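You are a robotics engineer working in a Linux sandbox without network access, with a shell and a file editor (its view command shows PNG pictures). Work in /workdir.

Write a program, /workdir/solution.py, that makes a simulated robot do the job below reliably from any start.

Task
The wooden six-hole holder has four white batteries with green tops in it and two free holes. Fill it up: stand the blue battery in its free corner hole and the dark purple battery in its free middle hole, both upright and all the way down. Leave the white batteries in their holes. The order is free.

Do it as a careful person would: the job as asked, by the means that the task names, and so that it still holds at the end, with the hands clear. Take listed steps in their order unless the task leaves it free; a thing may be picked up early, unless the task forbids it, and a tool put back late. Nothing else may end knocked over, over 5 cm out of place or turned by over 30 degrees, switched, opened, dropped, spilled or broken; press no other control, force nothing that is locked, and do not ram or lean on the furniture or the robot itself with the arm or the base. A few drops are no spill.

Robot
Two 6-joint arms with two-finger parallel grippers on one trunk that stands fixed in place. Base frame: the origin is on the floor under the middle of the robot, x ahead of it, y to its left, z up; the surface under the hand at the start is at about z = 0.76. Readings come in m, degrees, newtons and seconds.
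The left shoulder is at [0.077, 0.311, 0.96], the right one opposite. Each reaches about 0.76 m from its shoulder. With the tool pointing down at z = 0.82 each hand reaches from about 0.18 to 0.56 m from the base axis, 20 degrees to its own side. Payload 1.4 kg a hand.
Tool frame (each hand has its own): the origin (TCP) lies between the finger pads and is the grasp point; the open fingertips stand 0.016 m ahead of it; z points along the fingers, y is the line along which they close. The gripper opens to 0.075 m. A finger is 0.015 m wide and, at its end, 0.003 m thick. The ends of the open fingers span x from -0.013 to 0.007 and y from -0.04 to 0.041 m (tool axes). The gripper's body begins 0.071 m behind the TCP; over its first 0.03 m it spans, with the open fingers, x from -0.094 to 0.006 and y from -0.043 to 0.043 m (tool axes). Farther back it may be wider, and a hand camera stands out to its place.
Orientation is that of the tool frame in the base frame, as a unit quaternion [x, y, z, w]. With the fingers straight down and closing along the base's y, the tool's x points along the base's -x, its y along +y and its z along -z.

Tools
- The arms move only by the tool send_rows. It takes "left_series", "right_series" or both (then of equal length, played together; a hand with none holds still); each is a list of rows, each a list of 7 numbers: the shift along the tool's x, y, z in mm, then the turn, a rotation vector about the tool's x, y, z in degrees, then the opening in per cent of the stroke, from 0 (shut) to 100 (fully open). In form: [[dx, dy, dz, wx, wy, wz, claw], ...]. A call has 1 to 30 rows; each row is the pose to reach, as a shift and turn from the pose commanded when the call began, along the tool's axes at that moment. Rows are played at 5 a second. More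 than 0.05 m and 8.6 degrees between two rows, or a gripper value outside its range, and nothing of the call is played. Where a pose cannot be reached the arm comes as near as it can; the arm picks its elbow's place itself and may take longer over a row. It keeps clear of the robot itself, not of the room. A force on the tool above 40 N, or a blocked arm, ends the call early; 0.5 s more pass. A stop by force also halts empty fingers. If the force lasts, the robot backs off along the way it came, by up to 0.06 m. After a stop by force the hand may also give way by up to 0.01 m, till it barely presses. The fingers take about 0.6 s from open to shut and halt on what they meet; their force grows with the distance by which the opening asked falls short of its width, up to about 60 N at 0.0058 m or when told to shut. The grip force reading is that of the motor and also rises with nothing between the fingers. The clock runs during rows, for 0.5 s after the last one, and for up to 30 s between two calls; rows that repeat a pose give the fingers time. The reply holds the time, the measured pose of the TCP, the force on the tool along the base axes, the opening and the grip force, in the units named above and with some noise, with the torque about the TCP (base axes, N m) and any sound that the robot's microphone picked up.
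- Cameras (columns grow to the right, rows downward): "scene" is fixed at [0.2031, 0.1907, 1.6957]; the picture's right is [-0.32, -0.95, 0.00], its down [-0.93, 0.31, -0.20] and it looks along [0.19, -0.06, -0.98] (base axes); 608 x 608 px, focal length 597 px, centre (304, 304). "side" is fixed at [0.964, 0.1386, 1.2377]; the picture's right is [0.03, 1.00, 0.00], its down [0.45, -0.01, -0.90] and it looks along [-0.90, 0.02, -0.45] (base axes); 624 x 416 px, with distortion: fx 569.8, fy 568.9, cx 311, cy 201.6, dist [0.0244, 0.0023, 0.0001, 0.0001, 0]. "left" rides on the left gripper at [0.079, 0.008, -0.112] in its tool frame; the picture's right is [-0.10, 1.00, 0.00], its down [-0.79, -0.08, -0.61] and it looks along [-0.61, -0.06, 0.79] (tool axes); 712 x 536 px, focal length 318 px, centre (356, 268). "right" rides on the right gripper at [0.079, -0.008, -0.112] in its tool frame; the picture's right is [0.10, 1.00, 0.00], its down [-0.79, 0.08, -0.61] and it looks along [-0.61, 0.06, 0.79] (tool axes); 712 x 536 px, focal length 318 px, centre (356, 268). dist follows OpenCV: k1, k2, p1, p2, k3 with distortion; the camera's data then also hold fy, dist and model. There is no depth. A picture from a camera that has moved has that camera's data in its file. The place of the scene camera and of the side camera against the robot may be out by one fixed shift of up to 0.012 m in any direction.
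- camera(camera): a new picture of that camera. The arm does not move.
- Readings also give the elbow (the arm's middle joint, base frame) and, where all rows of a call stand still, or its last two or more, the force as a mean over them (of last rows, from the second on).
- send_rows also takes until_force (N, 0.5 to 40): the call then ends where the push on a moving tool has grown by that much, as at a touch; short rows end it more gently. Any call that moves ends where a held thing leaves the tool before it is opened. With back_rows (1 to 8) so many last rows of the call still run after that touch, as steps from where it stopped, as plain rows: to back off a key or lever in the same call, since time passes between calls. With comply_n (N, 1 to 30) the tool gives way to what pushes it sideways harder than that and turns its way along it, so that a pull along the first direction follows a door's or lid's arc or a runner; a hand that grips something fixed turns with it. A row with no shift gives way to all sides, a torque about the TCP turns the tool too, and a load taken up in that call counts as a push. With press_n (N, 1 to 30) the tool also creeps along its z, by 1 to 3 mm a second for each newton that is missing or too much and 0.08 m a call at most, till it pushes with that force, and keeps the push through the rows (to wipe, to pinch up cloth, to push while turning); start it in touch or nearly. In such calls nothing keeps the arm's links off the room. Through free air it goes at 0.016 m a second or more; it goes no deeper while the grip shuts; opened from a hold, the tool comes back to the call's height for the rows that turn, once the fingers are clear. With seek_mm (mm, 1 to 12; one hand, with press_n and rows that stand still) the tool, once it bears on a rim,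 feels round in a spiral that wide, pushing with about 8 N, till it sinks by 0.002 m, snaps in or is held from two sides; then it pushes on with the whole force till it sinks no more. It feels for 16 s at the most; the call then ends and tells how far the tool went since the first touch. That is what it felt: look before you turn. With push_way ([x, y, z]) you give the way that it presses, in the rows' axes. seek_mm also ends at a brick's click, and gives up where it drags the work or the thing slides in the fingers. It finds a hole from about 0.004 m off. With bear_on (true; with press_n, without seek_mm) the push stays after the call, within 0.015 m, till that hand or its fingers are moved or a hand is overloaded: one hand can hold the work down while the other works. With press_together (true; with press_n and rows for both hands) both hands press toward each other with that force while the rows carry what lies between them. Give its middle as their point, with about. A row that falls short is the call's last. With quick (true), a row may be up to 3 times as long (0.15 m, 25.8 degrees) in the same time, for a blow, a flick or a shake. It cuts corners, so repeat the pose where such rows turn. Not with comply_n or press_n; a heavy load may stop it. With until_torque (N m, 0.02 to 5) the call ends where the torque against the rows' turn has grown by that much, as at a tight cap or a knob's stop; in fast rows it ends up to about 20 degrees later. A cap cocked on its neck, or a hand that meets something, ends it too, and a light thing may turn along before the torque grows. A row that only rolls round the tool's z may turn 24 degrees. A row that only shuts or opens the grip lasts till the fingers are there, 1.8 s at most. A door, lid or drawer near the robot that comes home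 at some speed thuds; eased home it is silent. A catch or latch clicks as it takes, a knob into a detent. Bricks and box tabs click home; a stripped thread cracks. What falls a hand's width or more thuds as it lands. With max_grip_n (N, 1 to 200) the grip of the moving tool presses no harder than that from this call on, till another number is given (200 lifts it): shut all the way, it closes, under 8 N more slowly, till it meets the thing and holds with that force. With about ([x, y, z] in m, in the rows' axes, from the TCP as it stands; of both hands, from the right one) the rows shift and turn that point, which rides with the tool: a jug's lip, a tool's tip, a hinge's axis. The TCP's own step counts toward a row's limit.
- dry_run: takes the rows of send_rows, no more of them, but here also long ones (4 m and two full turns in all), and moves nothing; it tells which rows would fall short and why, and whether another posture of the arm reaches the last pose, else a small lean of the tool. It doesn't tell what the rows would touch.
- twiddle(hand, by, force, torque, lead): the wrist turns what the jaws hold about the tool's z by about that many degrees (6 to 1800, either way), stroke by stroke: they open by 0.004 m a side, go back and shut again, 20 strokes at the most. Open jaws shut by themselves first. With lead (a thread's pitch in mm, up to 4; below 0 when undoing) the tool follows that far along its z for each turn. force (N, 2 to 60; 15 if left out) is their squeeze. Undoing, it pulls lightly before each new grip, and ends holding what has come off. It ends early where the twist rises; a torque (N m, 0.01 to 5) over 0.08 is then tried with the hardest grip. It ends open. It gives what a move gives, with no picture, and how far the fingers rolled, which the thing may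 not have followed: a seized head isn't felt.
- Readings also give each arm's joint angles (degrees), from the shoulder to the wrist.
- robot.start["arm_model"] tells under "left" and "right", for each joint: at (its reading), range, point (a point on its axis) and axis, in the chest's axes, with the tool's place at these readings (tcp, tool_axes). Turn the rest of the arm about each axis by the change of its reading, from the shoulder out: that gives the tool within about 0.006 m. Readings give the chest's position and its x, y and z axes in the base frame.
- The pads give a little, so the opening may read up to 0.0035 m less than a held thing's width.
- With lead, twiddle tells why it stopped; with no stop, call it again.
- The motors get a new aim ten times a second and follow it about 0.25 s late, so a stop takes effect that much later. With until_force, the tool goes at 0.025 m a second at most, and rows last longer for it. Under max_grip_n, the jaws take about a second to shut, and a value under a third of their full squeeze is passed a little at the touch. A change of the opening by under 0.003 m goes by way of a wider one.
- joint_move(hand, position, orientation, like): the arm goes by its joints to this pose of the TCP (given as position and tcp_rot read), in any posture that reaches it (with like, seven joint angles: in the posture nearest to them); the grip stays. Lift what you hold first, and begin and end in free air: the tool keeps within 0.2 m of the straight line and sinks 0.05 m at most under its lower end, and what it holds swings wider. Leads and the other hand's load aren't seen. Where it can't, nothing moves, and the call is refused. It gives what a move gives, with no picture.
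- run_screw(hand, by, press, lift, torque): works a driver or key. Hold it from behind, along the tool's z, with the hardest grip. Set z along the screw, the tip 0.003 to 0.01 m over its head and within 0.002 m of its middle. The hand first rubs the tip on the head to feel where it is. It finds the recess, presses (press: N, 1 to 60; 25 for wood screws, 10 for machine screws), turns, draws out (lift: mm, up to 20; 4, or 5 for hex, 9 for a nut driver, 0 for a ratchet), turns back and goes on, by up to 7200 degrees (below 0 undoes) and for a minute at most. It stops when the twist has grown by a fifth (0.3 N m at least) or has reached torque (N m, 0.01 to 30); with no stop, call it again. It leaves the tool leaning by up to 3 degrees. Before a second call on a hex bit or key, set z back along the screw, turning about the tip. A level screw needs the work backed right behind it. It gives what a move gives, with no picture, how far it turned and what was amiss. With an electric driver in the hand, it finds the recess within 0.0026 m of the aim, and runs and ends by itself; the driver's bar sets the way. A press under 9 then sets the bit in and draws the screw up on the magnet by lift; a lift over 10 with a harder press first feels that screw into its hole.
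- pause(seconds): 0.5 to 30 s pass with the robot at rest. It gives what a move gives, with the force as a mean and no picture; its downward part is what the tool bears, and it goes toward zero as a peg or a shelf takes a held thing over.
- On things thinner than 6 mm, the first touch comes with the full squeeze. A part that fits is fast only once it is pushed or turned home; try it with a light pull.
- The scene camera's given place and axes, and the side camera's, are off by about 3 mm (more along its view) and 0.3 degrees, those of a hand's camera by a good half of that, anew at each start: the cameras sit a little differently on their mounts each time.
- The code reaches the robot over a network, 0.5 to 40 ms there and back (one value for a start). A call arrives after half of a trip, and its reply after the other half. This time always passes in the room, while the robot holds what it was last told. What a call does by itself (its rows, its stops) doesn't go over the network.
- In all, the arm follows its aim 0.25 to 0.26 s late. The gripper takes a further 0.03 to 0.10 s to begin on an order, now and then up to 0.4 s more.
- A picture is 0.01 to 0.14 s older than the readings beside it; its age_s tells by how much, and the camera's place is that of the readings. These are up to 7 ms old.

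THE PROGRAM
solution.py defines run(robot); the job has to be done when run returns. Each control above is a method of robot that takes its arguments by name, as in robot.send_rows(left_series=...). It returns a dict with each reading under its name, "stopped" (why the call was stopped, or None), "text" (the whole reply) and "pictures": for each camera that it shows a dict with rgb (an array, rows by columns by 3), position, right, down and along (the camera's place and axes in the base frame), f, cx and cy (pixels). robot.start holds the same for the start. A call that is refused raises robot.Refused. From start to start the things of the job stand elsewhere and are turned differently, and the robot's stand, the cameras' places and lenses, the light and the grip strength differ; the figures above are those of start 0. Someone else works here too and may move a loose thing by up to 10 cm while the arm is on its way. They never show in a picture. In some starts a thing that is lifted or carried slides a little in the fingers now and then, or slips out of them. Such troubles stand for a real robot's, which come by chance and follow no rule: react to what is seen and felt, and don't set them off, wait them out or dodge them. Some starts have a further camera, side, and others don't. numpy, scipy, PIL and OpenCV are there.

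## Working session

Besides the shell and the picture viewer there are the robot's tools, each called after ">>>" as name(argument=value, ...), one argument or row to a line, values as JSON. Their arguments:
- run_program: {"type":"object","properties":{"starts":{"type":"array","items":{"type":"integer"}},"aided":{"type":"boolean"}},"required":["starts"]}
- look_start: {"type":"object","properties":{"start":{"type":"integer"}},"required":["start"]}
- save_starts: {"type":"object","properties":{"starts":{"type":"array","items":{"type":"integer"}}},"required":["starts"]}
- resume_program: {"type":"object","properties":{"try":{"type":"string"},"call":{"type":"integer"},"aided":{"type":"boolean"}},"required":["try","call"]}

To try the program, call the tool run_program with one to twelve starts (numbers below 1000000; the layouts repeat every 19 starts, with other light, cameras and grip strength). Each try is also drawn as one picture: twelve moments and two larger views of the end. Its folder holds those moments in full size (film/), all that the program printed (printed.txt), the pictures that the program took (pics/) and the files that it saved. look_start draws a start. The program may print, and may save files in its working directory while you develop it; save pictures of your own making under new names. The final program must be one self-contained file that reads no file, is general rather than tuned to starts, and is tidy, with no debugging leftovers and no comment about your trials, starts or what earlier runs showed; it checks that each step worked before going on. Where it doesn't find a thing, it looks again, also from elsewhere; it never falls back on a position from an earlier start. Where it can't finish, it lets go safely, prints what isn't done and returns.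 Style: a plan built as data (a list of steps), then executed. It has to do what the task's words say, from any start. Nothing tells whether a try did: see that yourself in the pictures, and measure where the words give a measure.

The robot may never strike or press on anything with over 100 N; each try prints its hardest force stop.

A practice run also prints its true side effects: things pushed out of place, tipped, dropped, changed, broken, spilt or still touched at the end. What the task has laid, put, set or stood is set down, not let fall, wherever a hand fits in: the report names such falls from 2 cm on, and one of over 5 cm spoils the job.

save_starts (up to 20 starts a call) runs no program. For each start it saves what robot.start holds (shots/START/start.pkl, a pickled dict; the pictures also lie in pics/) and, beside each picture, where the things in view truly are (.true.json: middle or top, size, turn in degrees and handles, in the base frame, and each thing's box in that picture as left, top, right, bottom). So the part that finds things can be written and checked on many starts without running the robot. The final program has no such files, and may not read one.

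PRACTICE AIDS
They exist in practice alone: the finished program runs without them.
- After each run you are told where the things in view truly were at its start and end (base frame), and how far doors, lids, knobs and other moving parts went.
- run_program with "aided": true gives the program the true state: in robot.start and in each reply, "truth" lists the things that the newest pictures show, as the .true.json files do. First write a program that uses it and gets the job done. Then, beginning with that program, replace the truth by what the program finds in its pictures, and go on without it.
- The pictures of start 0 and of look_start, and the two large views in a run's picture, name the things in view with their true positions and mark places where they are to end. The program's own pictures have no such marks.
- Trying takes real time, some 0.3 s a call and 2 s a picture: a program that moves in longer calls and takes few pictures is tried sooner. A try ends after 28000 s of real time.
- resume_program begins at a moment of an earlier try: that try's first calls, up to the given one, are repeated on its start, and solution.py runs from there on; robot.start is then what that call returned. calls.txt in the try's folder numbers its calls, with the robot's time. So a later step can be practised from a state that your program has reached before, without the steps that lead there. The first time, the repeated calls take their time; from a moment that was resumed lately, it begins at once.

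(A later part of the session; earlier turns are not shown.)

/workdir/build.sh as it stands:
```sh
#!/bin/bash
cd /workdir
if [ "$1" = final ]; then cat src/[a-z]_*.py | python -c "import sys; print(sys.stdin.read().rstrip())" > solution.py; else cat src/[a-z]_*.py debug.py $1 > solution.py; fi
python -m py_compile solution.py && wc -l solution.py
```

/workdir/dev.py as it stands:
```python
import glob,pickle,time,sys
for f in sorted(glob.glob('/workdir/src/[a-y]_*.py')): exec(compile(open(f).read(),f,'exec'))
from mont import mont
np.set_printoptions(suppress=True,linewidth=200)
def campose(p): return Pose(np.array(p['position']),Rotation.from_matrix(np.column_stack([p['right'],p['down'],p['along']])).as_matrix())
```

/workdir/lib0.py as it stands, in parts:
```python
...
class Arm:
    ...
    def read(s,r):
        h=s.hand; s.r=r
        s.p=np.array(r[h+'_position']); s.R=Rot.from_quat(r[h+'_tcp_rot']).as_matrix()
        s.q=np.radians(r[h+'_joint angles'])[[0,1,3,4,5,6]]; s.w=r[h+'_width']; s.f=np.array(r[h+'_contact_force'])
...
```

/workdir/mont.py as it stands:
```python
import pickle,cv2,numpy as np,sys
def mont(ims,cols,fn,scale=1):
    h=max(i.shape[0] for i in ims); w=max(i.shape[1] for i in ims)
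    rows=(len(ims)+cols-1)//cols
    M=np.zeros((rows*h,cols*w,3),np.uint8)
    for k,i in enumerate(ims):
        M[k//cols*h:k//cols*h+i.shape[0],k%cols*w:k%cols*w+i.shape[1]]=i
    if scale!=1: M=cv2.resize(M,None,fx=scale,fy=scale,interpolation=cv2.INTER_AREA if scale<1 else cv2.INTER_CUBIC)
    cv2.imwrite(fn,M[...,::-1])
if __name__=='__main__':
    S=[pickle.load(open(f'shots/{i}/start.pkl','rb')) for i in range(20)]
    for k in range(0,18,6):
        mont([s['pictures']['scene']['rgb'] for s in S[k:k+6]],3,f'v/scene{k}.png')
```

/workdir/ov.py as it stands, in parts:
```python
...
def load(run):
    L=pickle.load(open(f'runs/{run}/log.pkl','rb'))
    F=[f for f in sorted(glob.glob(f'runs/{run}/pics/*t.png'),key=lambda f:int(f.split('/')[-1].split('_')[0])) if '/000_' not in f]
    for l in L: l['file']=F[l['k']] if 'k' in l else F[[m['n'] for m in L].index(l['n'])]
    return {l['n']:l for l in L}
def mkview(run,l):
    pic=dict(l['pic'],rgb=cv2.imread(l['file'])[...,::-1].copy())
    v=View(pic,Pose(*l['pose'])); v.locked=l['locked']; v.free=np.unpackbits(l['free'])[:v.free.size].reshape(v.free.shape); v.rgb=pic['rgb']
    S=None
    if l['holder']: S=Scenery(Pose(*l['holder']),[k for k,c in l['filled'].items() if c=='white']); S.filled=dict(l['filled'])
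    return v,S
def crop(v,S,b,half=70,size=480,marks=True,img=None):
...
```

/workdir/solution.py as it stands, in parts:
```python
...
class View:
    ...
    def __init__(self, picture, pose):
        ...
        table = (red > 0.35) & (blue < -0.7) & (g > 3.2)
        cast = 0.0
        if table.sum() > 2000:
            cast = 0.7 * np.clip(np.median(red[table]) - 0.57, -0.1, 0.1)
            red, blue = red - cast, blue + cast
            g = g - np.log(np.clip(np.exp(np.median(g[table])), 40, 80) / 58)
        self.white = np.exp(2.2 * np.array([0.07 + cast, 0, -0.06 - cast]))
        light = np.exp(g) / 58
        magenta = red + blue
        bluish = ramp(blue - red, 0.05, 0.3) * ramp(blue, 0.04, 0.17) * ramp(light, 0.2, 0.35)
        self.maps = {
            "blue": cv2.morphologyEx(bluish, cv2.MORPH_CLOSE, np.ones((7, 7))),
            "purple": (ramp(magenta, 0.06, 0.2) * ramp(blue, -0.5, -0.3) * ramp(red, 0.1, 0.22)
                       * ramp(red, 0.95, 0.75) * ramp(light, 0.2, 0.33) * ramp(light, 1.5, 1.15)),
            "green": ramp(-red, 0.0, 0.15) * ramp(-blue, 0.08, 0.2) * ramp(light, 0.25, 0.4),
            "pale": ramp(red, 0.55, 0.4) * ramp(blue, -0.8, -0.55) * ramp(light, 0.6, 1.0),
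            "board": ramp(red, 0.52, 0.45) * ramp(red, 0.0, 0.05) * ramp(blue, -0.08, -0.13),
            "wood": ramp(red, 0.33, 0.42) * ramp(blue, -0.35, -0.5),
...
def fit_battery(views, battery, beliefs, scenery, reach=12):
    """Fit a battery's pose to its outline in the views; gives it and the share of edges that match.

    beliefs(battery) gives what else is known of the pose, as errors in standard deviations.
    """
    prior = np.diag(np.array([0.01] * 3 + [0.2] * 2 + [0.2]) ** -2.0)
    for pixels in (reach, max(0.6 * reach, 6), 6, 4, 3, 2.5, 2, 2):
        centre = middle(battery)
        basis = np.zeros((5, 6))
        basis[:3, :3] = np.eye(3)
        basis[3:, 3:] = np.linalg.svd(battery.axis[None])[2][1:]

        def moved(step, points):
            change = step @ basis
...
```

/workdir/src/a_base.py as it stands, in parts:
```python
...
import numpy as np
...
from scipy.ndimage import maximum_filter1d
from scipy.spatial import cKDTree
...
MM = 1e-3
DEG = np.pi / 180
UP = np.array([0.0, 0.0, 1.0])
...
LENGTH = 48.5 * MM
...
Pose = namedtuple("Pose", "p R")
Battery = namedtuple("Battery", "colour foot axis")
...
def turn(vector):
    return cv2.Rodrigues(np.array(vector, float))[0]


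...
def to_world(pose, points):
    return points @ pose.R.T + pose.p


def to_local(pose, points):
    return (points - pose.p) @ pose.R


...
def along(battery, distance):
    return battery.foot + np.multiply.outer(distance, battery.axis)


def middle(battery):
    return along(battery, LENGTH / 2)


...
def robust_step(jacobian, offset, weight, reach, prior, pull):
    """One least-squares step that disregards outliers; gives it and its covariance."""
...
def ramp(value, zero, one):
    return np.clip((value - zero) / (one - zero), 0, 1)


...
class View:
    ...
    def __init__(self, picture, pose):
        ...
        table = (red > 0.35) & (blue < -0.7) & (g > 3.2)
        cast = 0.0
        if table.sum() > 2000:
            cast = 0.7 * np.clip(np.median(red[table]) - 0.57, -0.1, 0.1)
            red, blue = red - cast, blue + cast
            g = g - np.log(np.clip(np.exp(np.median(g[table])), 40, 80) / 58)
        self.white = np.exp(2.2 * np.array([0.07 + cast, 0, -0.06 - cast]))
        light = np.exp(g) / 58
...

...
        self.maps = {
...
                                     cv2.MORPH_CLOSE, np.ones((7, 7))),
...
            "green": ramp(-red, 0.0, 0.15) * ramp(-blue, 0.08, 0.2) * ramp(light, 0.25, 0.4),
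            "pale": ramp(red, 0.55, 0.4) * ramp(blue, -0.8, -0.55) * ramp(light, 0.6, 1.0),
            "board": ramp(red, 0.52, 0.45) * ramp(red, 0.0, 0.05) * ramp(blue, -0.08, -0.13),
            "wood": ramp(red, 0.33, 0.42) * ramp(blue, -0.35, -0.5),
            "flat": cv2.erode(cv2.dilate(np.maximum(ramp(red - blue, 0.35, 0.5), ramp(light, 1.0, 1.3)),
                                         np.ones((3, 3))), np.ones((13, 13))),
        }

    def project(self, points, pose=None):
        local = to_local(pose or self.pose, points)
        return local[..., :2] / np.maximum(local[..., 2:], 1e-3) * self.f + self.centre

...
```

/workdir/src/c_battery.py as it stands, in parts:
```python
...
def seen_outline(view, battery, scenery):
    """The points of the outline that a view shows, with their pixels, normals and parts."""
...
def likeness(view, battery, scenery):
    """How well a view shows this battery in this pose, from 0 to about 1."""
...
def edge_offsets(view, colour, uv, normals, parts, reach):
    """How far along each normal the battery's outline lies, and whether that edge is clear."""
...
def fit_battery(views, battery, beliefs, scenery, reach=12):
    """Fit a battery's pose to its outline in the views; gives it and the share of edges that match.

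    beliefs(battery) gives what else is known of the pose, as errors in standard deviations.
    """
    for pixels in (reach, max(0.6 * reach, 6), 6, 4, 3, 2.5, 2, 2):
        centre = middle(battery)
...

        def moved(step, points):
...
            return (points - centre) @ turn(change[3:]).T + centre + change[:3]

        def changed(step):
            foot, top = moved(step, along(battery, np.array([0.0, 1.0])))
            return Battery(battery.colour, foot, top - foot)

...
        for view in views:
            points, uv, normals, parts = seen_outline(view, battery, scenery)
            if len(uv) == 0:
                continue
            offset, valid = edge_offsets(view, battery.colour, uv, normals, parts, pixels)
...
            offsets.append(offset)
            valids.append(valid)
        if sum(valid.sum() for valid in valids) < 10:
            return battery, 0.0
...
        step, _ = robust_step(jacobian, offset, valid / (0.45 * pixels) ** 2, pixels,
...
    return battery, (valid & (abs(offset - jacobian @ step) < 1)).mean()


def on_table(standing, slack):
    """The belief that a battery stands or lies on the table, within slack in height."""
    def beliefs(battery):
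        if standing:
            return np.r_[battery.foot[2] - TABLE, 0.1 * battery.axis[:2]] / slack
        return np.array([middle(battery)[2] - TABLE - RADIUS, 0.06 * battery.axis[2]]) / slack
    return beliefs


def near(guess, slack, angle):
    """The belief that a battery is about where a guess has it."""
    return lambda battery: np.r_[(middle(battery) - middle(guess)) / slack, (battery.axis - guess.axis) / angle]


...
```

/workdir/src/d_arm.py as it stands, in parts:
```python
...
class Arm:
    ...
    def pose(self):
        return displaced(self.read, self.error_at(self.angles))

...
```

View /workdir/v/m.png

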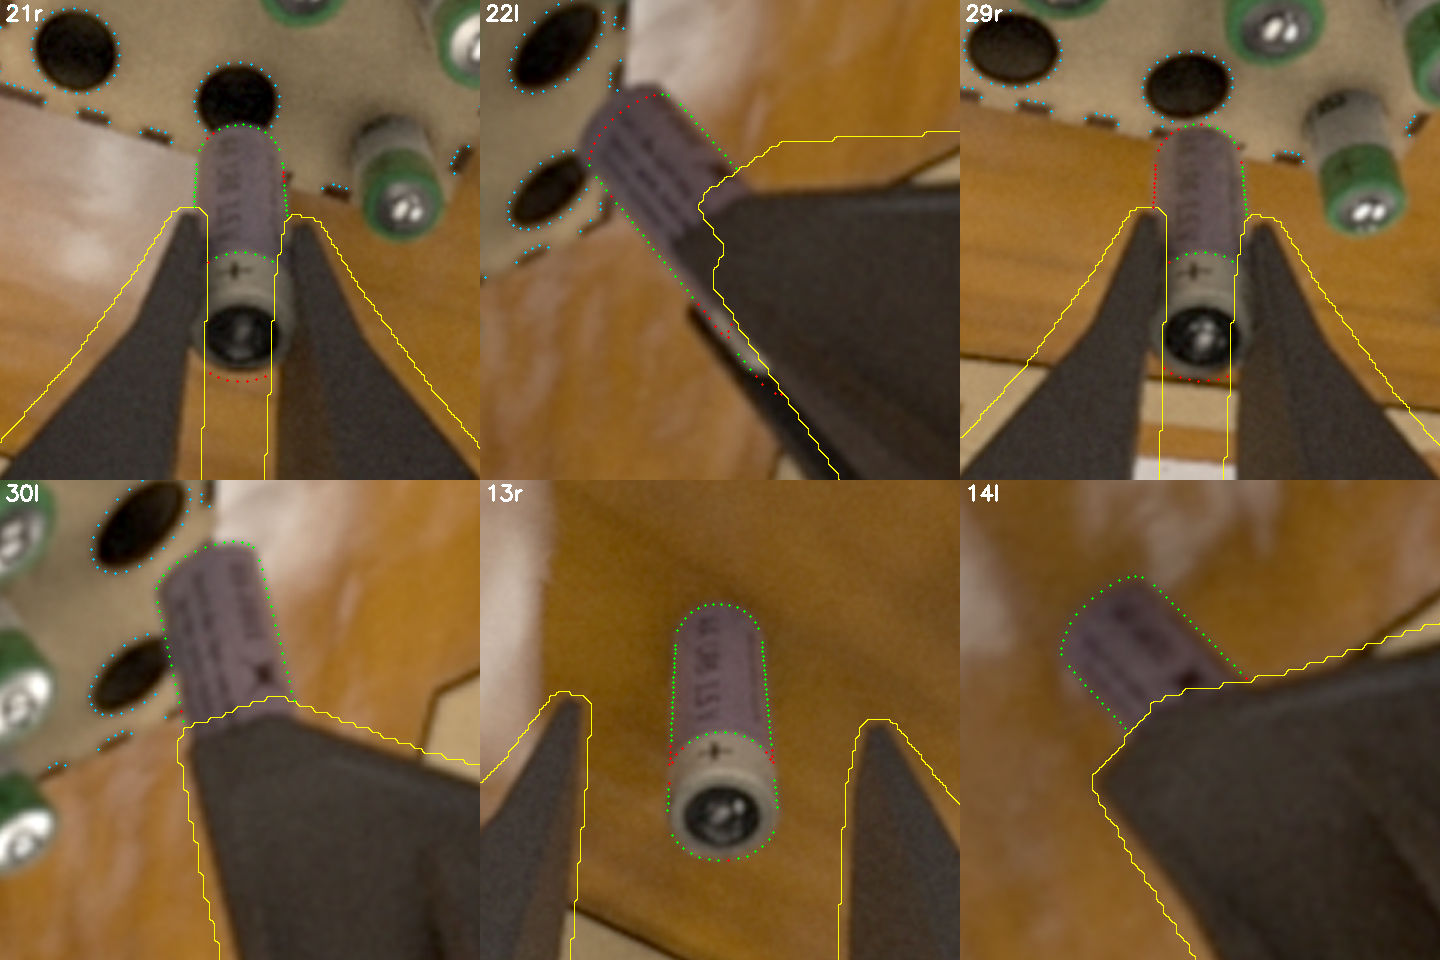

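```bash
cd /workdir && cat > edit.py <<'EOF'
def sub(f,*pairs):
    p='/workdir/'+f; s=open(p).read()
    for a,b in zip(pairs[::2],pairs[1::2]):
        assert s.count(a)==1,(f,s.count(a),a[:80]); s=s.replace(a,b)
    open(p,'w').write(s)
def block(f,start,end,new):
    """replace from start marker up to (not including) the end marker (None: end of file)"""
    p='/workdir/'+f; s=open(p).read()
    assert s.count(start)==1,(f,s.count(start),start); i=s.index(start); j=len(s) if end is None else s.index(end,i+1)
    open(p,'w').write(s[:i]+new+s[j:])
EOF
git init -q . 2>/dev/null; git add src debug.py build.sh 2>/dev/null; git -c user.name=a -c user.email=a@b commit -qm base 2>/dev/null
python - <<'EOF'
from edit import *
block('src/a_base.py','        magenta = red + blue\n','            "green"','''        self.warmth = red - blue

        # A sleeve is glossy. Upright it mirrors the table, and then the blue one looks purple too.
        azure = ramp(blue - red, 0.05, 0.3) * ramp(blue, 0.04, 0.17)
        purple = (ramp(red + blue, 0.06, 0.19) * ramp(blue, -0.5, -0.3) * ramp(red, 0.0, 0.12)
                  * ramp(red, 0.95, 0.75) * ramp(light, 1.5, 1.15))
        azure, purple = azure * ramp(light, 0.18, 0.32), purple * ramp(light, 0.18, 0.32)
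        self.maps = {
            "azure": cv2.morphologyEx(azure, cv2.MORPH_CLOSE, np.ones((7, 7))),
            "blue": cv2.morphologyEx(cv2.medianBlur(np.float32(np.maximum(azure, purple)), 3),
                                     cv2.MORPH_CLOSE, np.ones((7, 7))),
            "purple": purple,
''')
block('src/c_battery.py','    prior = np.diag(np.array([0.01] * 3 + [0.2] * 2 + [0.2])','def on_table','''    for pixels in (reach, max(0.6 * reach, 6), 6, 4, 3, 2.5, 2, 2):
        centre = middle(battery)
        basis = block_diag(np.eye(3), np.linalg.svd(battery.axis[None])[2][1:])

        def moved(step, points):
            change = step[:5] @ basis
            return (points - centre) @ turn(change[3:]).T + centre + change[:3]

        def changed(step):
            foot, top = moved(step, along(battery, np.array([0.0, 1.0])))
            return Battery(battery.colour, foot, top - foot)

        # In each view the edges may lie a little in or out, and the battery seem nearer or farther.
        rows, flaws, offsets, valids = [], [], [], []
        for view in views:
            points, uv, normals, parts = seen_outline(view, battery, scenery)
            if len(uv) == 0:
                continue
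            offset, valid = edge_offsets(view, battery.colour, uv, normals, parts, pixels)
            rows.append(np.column_stack([((view.project(moved(d, points)) - uv) * normals).sum(1) / 1e-5
                                         for d in 1e-5 * np.eye(5)]))
            flaws.append(np.column_stack([np.full(len(uv), 0.3), 0.04 * rows[-1][:, :3] @ (centre - view.pose.p)]))
            offsets.append(offset)
            valids.append(valid)
        if sum(valid.sum() for valid in valids) < 10:
            return battery, 0.0
        jacobian = np.hstack([np.vstack(rows), block_diag(*flaws)])
        offset, valid, doubt = np.concatenate(offsets), np.concatenate(valids), beliefs(battery)
        slopes = np.column_stack([(beliefs(changed(d)) - doubt) / 1e-5 for d in 1e-5 * np.eye(5)])
        information = np.diag(np.array([0.01] * 3 + [0.2] * 2) ** -2.0) + slopes.T @ slopes
        pull = np.r_[np.linalg.solve(information, -slopes.T @ doubt), np.zeros(2 * len(rows))]
        step, _ = robust_step(jacobian, offset, valid / (0.45 * pixels) ** 2, pixels,
                              block_diag(information, np.eye(2 * len(rows))), pull)
        battery = changed(step)
    return battery, (valid & (abs(offset - jacobian @ step) < 1)).mean()


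''')
sub('src/a_base.py','from scipy.ndimage','from scipy.linalg import block_diag\nfrom scipy.ndimage')
EOF
cat > t20.py <<'EOF'
"""replay sight_held on logged pairs"""
from ov import *
def true(l,colour):
    T=l['truth']; H=Pose(np.array(T['H']['centre'])+15*MM*UP,turn((T['H']['yaw']-90)*DEG*UP))
    return to_world(Pose(*l['holder']),to_local(H,np.array(T[colour]['centre'])))
run='011_start1'; L=load(run); ims=[]
for n in (21,29,64,72,79,93,100):
    l=L[n]; v,S=mkview(run,l); w,_=mkview(run,L[n+1]); g=Battery(*l['guess'][-1]); tool=Pose(*l['tools'][l['hand']=='right'][0])
    def inf(b): return np.r_[to_local(tool,along(b,np.array([0,LENGTH])))[:,1]/MM,near(g,4*MM,6*DEG)(b)]
    b,sh=fit_battery([v],g,inf,S,18)
    b2,sh2=fit_battery([v,w],b,near(b,3*MM,6*DEG),S,8)
    e=lambda b:((along(b,25*MM)-true(L[n+1],g.colour))/MM).round(1)
    print(n,'guess',e(g),'own',e(b),(b.axis/DEG).round(1),round(sh,2),round(likeness(v,b,S),2),'both',e(b2),(b2.axis/DEG).round(1),round(sh2,2),round(likeness(v,b2,S),2),round(likeness(w,b2,S),2),L[n+1]['truth'][g.colour].get('tilt'))
    if n in (21,64,100):
        for x in (v,w):
            ims.append(crop(x,S,b2,size=360)); ims.append(crop(x,S,b2,size=360,marks=False,img=(255*np.dstack([x.maps['purple'],x.maps['azure'],x.maps['blue']])).astype(np.uint8)))
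mont(ims,4,'v/m.png')
EOF
python t20.py
```

```text
21 guess [1.4 0.5 0.5] own [1.4 0.9 1. ] [ 0.   0.1 57.3] 0.7 0.69 both [-0.3  0.2  3.9] [-0.  -0.  57.3] 0.63 0.66 0.64 0
29 guess [-2.8 -1.9  1.5] own [-2.4 -1.7  1.1] [-15.5 -11.7  53.9] 0.49 0.39 both [-0.9 -0.9 -0.3] [-15.1 -11.7  54. ] 0.71 0.39 0.7 19
64 guess [-0.6 -1.5 -0.9] own [-1.5 -0.5 -0.7] [-0.2 -0.4 57.3] 0.49 0.31 both [-1.   0.4 -0.4] [ 0.1  0.3 57.3] 0.65 0.31 0.91 0
72 guess [ 0.2  0.5 -0.6] own [ 0.2  0.5 -0.6] [ 1.7 -1.4 57.3] 0.0 0.0 both [ 0.1 -0.2 -1.5] [ 1.7 -1.4 57.3] 0.62 0.0 0.47 2
79 guess [ 0.1  0.1 -0.7] own [ 0.1  0.1 -0.7] [ 0.  -0.3 57.3] 0.0 0.0 both [ 0.3 -0.5 -1.2] [-0.5 -0.5 57.3] 0.54 0.0 0.56 1
93 guess [-0.6  0.1 -0.4] own [-0.6 -0.9 -0.5] [-2.6 -0.6 57.2] 0.48 0.29 both [-0.4 -1.  -0.9] [-0.8 -0.3 57.3] 0.54 0.29 0.54 1
100 guess [1.4 2.1 1. ] own [1.4 1.2 1. ] [-0.5 -0.5 57.3] 0.0 0.26 both [ 1.   1.3 -1.5] [-1.3 -0.5 57.3] 0.49 0.28 0.6 1
```

View /workdir/v/m.png

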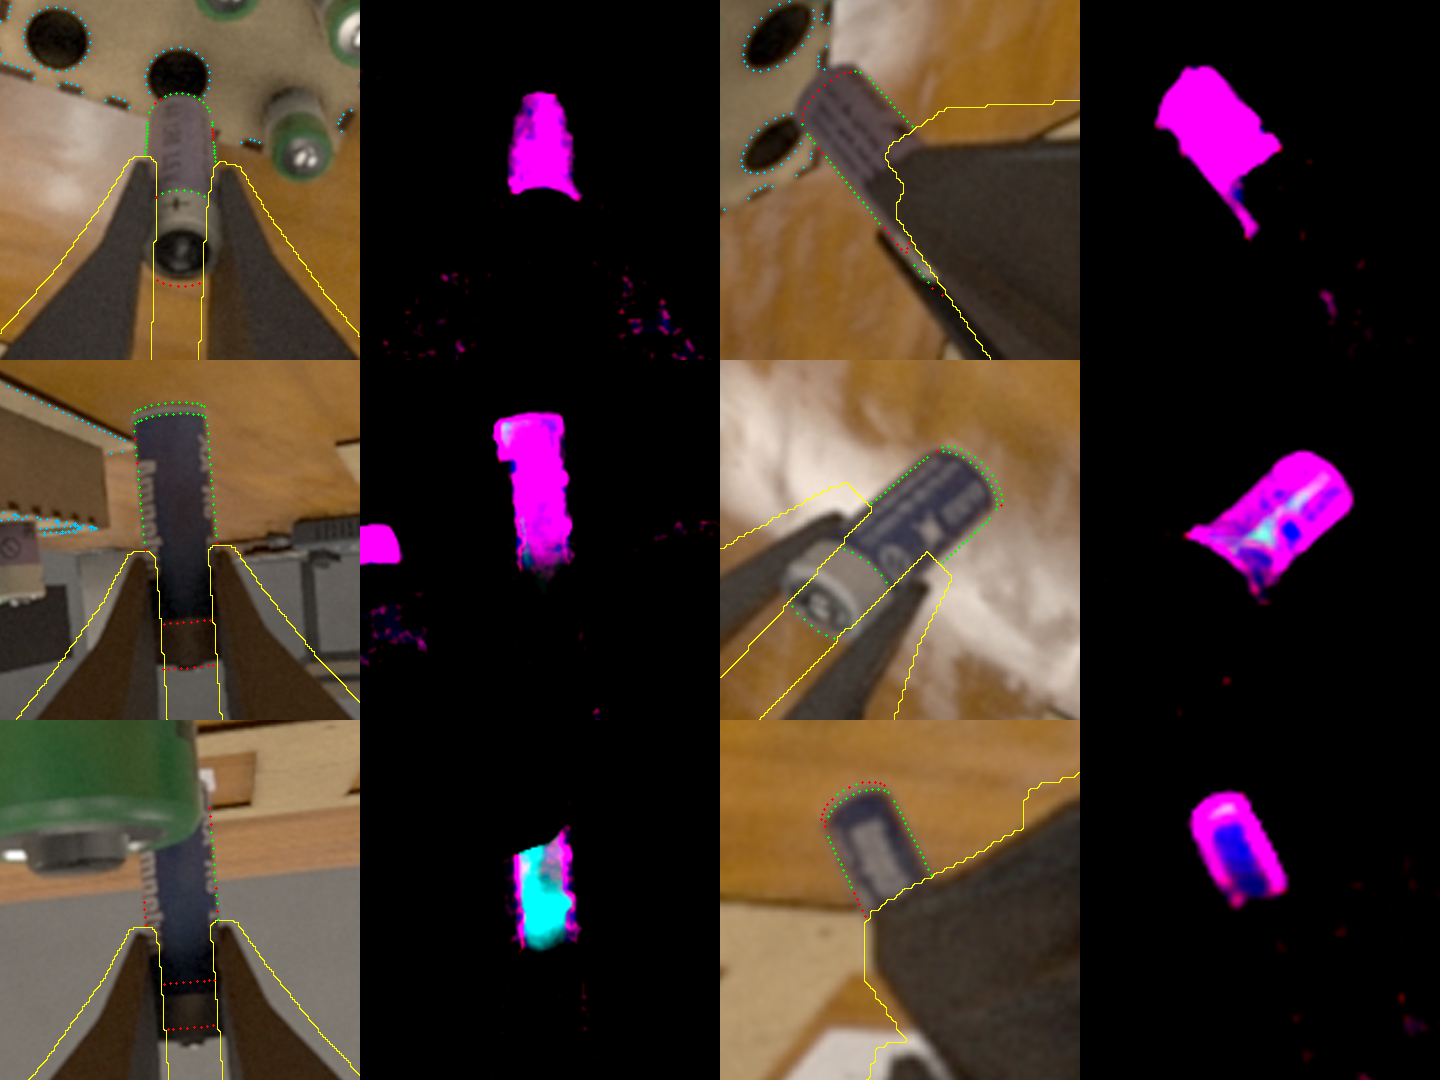

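```bash
cd /workdir && cat > t21.py <<'EOF'
from ov import *
for run in ('011_start1','010_start4'):
  L=load(run); last={}
  for n,l in L.items():
    h=l['hand']; p=np.array(l['pic']['position'])
    if h in last and np.allclose(last[h]['q'],l['q']) and last[h].get('fresh'):
        m=last[h]; H=np.array(l['holder'][0])
        d=to_local(Pose(*l['pose']),H)-to_local(Pose(*m['pose']),H)
        print(run,m['n'],n,h,'given moved',((p-np.array(m['pic']['position']))/MM).round(1),'holder in cam',(d/MM).round(1),m['pic'].get('age_s'),l['locked'],m['locked'])
    else: l['fresh']=not(h in last and np.allclose(last[h]['q'],l['q']))
    last[h]=l
L=load('011_start1')
for n in (21,22): print(L[n]['truth']['purple']['centre'],L[n]['truth']['H']['centre'],L[n]['pic'].get('age_s'))
EOF
python t21.py; sed -n 18,24p runs/011_start1/calls.txt | cut -c1-150
```

```text
011_start1 8 11 left given moved [0.1 0.  0.1] holder in cam [-0.1 -0.1  0. ] 0.067 True True
011_start1 26 27 right given moved [-0.1  0.1 -0.1] holder in cam [ 0. -0.  0.] 0.093 True True
011_start1 22 30 left given moved [-0.1  0.1 -0.1] holder in cam [0.3 0.  0.1] 0.072 True True
011_start1 49 53 right given moved [0.1 0.  0. ] holder in cam [-0.  -0.1 -0.2] 0.086 True True
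011_start1 64 67 left given moved [-0.1  0.1  0.1] holder in cam [ 0.  -0.3 -0.2] 0.092 True True
011_start1 72 75 left given moved [-0.1  0.   0. ] holder in cam [-0.   0.   0.1] 0.075 True True
011_start1 79 82 left given moved [-0.1 -0.1  0. ] holder in cam [0. 0. 0.] 0.093 False False
011_start1 86 89 left given moved [-0.2 -0.5  0.4] holder in cam [0. 0. 0.] 0.08 False False
011_start1 93 96 left given moved [-0.1 -0.1  0.1] holder in cam [0. 0. 0.] 0.062 False False
010_start4 8 13 right given moved [0.2 0.  0.1] holder in cam [ 0.2 -0.   0.1] 0.015 True True
010_start4 22 35 right given moved [ 0.3 -0.1  0.1] holder in cam [ 1.5 -1.4 -0.1] 0.034 True True
[0.339, -0.055, 0.836] [0.323, -0.055, 0.775] 0.068
[0.338, -0.055, 0.835] [0.323, -0.055, 0.775] 0.072
18 23.4 s send_rows
19 25.5 s send_rows
20 27.6 s send_rows
21 27.6 s camera
22 27.8 s camera
23 29.4 s send_rows
24 29.5 s camera
```

```bash
cd /workdir && python - <<'EOF'
from edit import *
sub('src/c_battery.py','''            flaws.append(np.column_stack([np.full(len(uv), 0.3), 0.04 * rows[-1][:, :3] @ (centre - view.pose.p)]))
''','''            flaws.append(np.column_stack([np.full(len(uv), 0.3), 0.6 * normals,
                                          0.04 * rows[-1][:, :3] @ (centre - view.pose.p)]))
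''','np.zeros(2 * len(rows))','np.zeros(4 * len(rows))','np.eye(2 * len(rows))','np.eye(4 * len(rows))',
'# In each view the edges may lie a little in or out, and the battery seem nearer or farther.','# In each view the outline may be a little too wide, shifted, or of the wrong size.')
EOF
python t20.py
```

```text
21 guess [1.4 0.5 0.5] own [1.4 0.9 0.9] [ 0.   0.  57.3] 0.71 0.69 both [-0.1  0.3  3.3] [ 0.1 -0.1 57.3] 0.65 0.66 0.66 0
29 guess [-2.8 -1.9  1.5] own [-2.3 -1.7  1.1] [-15.5 -11.8  53.9] 0.49 0.39 both [-1.  -0.9 -0.3] [-15.1 -11.7  54. ] 0.7 0.4 0.7 19
64 guess [-0.6 -1.5 -0.9] own [-1.4 -0.5 -0.7] [-0.3 -0.3 57.3] 0.5 0.31 both [-1.   0.2 -0.2] [-0.2 -0.1 57.3] 0.84 0.31 0.92 0
72 guess [ 0.2  0.5 -0.6] own [ 0.2  0.5 -0.6] [ 1.7 -1.4 57.3] 0.0 0.0 both [ 0.1 -0.1 -1.4] [ 1.8 -1.4 57.3] 0.64 0.0 0.47 2
79 guess [ 0.1  0.1 -0.7] own [ 0.1  0.1 -0.7] [ 0.  -0.3 57.3] 0.0 0.0 both [ 0.3 -0.5 -1.2] [-0.5 -0.5 57.3] 0.55 0.0 0.57 1
93 guess [-0.6  0.1 -0.4] own [-0.6 -0.9 -0.4] [-2.9 -0.7 57.2] 0.46 0.28 both [-0.4 -1.  -0.8] [-1.  -0.3 57.3] 0.56 0.29 0.54 1
100 guess [1.4 2.1 1. ] own [1.4 1.2 1. ] [-0.5 -0.5 57.3] 0.0 0.26 both [ 1.   1.2 -1.3] [-1.2 -0.2 57.3] 0.49 0.28 0.6 1
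```

```bash
cd /workdir && cat > t22.py <<'EOF'
from ov import *
import dev
run='011_start1'; L=load(run); ims=[]
n=21
l=L[n]; v,S=mkview(run,l); w,_=mkview(run,L[n+1]); g=Battery(*l['guess'][-1])
old=dev.edge_offsets
def eo(view,c,uv,nn,parts,reach):
    o,ok=old(view,c,uv,nn,parts,reach)
    if view is w: print(reach,' '.join(f"{a:.1f}" if k else f"({a:.0f})" for a,k in zip(o[::2],ok[::2])))
    return o,ok
dev.edge_offsets=eo
b2,sh2=fit_battery([v,w],g,near(g,3*MM,6*DEG),S,8)
for b in (g,b2): ims+= [crop(v,S,b,size=600,half=55),crop(w,S,b,size=600,half=55)]
mont(ims,2,'v/m.png')
EOF
python t22.py
```

```text
8 -3.8 -3.7 -4.0 -4.1 -3.7 -3.9 -4.9 1.7 1.0 2.0 1.8 1.7 1.8 1.8 1.9 2.5 2.5 2.8 (5) (-6) (-8) -3.8 -2.3 -1.1 -0.7 -0.5 0.0 0.6 -2.1
6 -1.8 -1.8 -2.2 -2.0 -1.7 -2.9 0.2 -0.9 0.1 0.2 -0.1 0.2 0.1 0.2 0.9 0.9 1.3 2.6 (-6) (-6) (-6) -1.0 0.1 1.3 0.2 0.3 0.1 0.6 -2.0 (6)
6 -1.7 -1.8 -2.1 -2.0 -1.7 -2.9 0.0 -0.9 0.0 0.1 -0.1 0.1 0.1 0.2 0.9 0.9 1.3 2.6 (-6) (-6) (-6) -0.9 0.1 1.3 0.2 0.3 0.1 0.6 -2.1 (6)
4 -0.4 -0.4 -0.7 -0.8 -0.7 -0.9 1.9 0.4 3.7 0.3 0.8 0.8 0.9 0.9 (1) 0.9 (4) (4) (4) 1.1 0.7 0.5 1.0 (4) 1.8 1.7 1.9 -0.0 -3.1 (-0)
3 -0.1 -0.2 -0.4 -0.5 -0.5 -0.7 1.5 0.3 (3) -0.2 0.5 0.5 0.8 0.5 0.6 0.7 (3) (-2) 1.2 1.2 0.3 0.9 1.4 (3) 2.0 1.8 1.9 (1) (-3) (-1)
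2.5 -0.3 -0.4 -0.6 -0.7 -0.6 -0.9 (1) 0.4 (2) 0.0 0.6 0.6 0.8 0.6 0.7 0.7 (2) (-2) 1.2 1.1 0.3 0.7 1.4 (2) 2.1 2.0 2.0 (1) (-2) (-1)
2 -0.3 -0.4 -0.6 -0.7 -0.6 -0.8 (0) 0.4 (2) 0.0 0.6 0.6 0.8 0.6 0.6 0.8 -0.7 (1) 1.2 1.0 0.2 0.6 1.4 (2) (2) (2) (2) (1) (-2) (-1)
2 -0.3 -0.3 -0.5 -0.5 -0.4 -0.6 -0.1 (2) -0.2 0.4 0.4 0.5 0.4 0.3 0.3 (2) (-2) (-2) 0.6 -0.0 0.2 1.7 (2) (2) (2) (2) (2) (-2) (-2)
```

View /workdir/v/m.png

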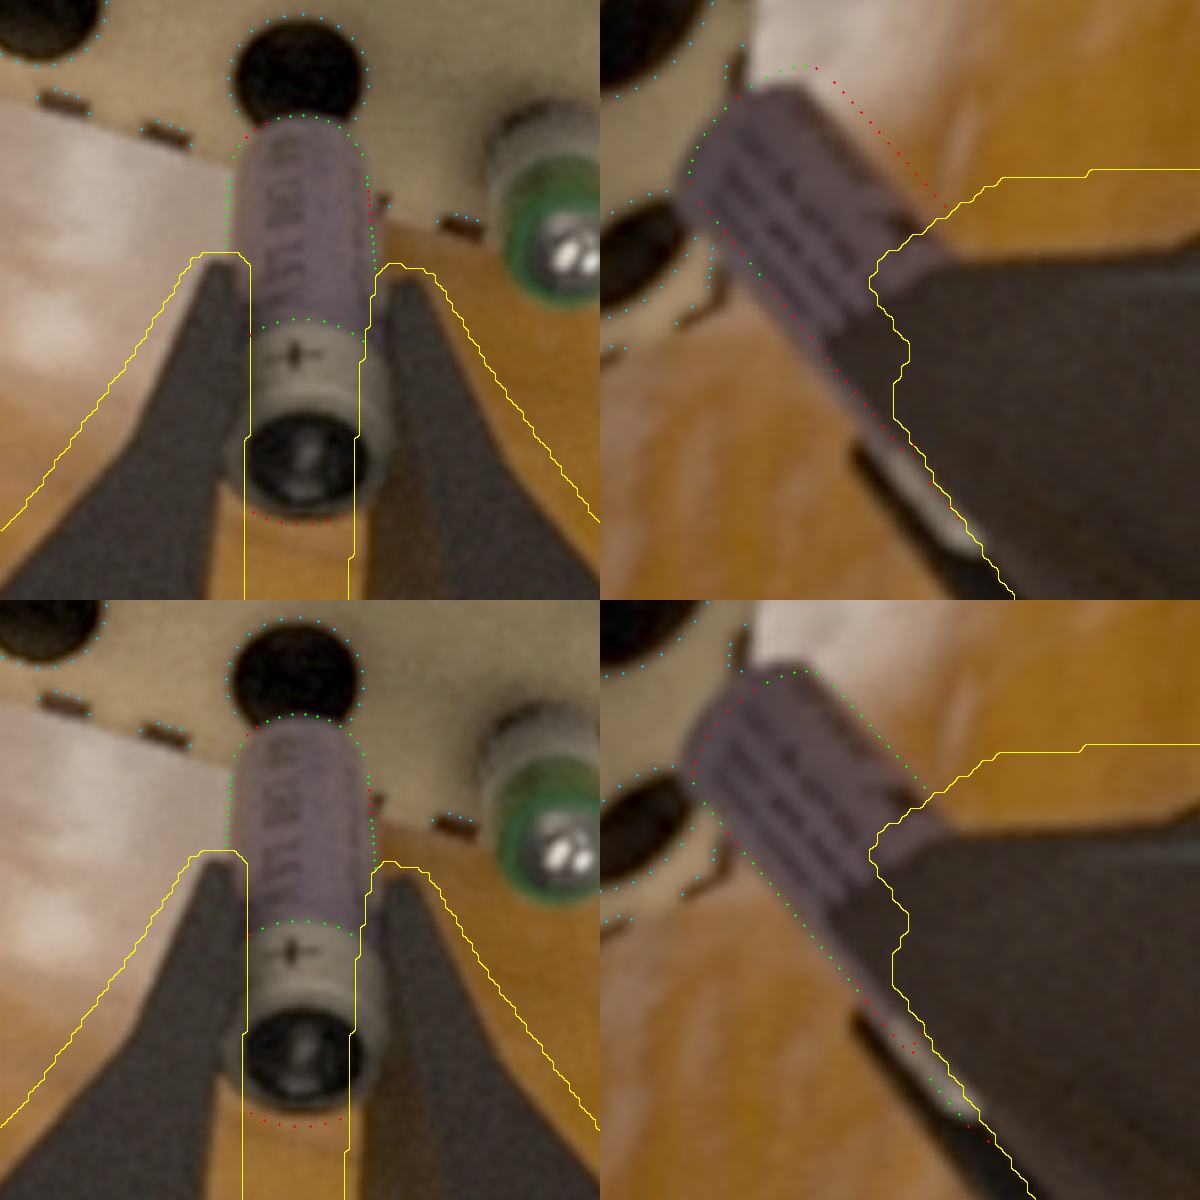

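```bash
cd /workdir && cat > t23.py <<'EOF'
from ov import *
run=sys.argv[1]; L=load(run); ims=[]
for n in map(int,sys.argv[2:]):
    v,S=mkview(run,L[n]); ims.append(v.rgb)
    ims.append((255*np.dstack([v.maps['wood'],v.maps['flat']*.6,v.maps['blue']])*v.free[...,None]).astype(np.uint8))
mont(ims,2,'v/m.png')
EOF
head -8 runs/011_start1/dbg.txt | cut -c1-120; python t23.py 011_start1 3 4
```

```text
[1 3s]    mv l 12 [ 48.8  33.5  -8.8  11.7 -27.4  44.3 100. ] {} -> [264.  157.6 975.5] F [ 3.1 -3.3  2.4] w 75.0 
[2 6s]    mv r 12 [ 29.9   8.5  23.3 -11.4 -27.9 -44.4 100. ] {} -> [ 264.  -151.5  975.3] F [3.7 0.6 3.7] w 75.0 
[3 6s]   look l LOCK jump [ 7.7 -7.2 -8.8] [2.7 3.3 0.4] err [ 7.7 -7.2 -8.8] [2.7 3.3 0.4] 
[4 6s]   look r LOCK jump [ 17.4 -17.2   2. ] [-1.6 -2.8  2.4] err [ 17.4 -17.2   2. ] [-1.6 -2.8  2.4] 
[4 6s] SURVEY (array([336.4, -70.5, 790. ]), np.float64(1.7), {}) ['purple foot [ 419.1 -134.2  760.2] axis [-0.1 -0.3 5
[4 6s] STEP pick_up purple
[4 6s]  grip right [ 419.  -134.5  808.7] yaw 210 lean 0 0.0375 cpu 2.1
[5 14s]    mv l 18 [-47.1 -61.3  70.7  21.3  -8.5  75.6 100. ] {} -> [272.1  61.8 935.6] F [-2.6  2.4 -1.8] w 75.0 
```

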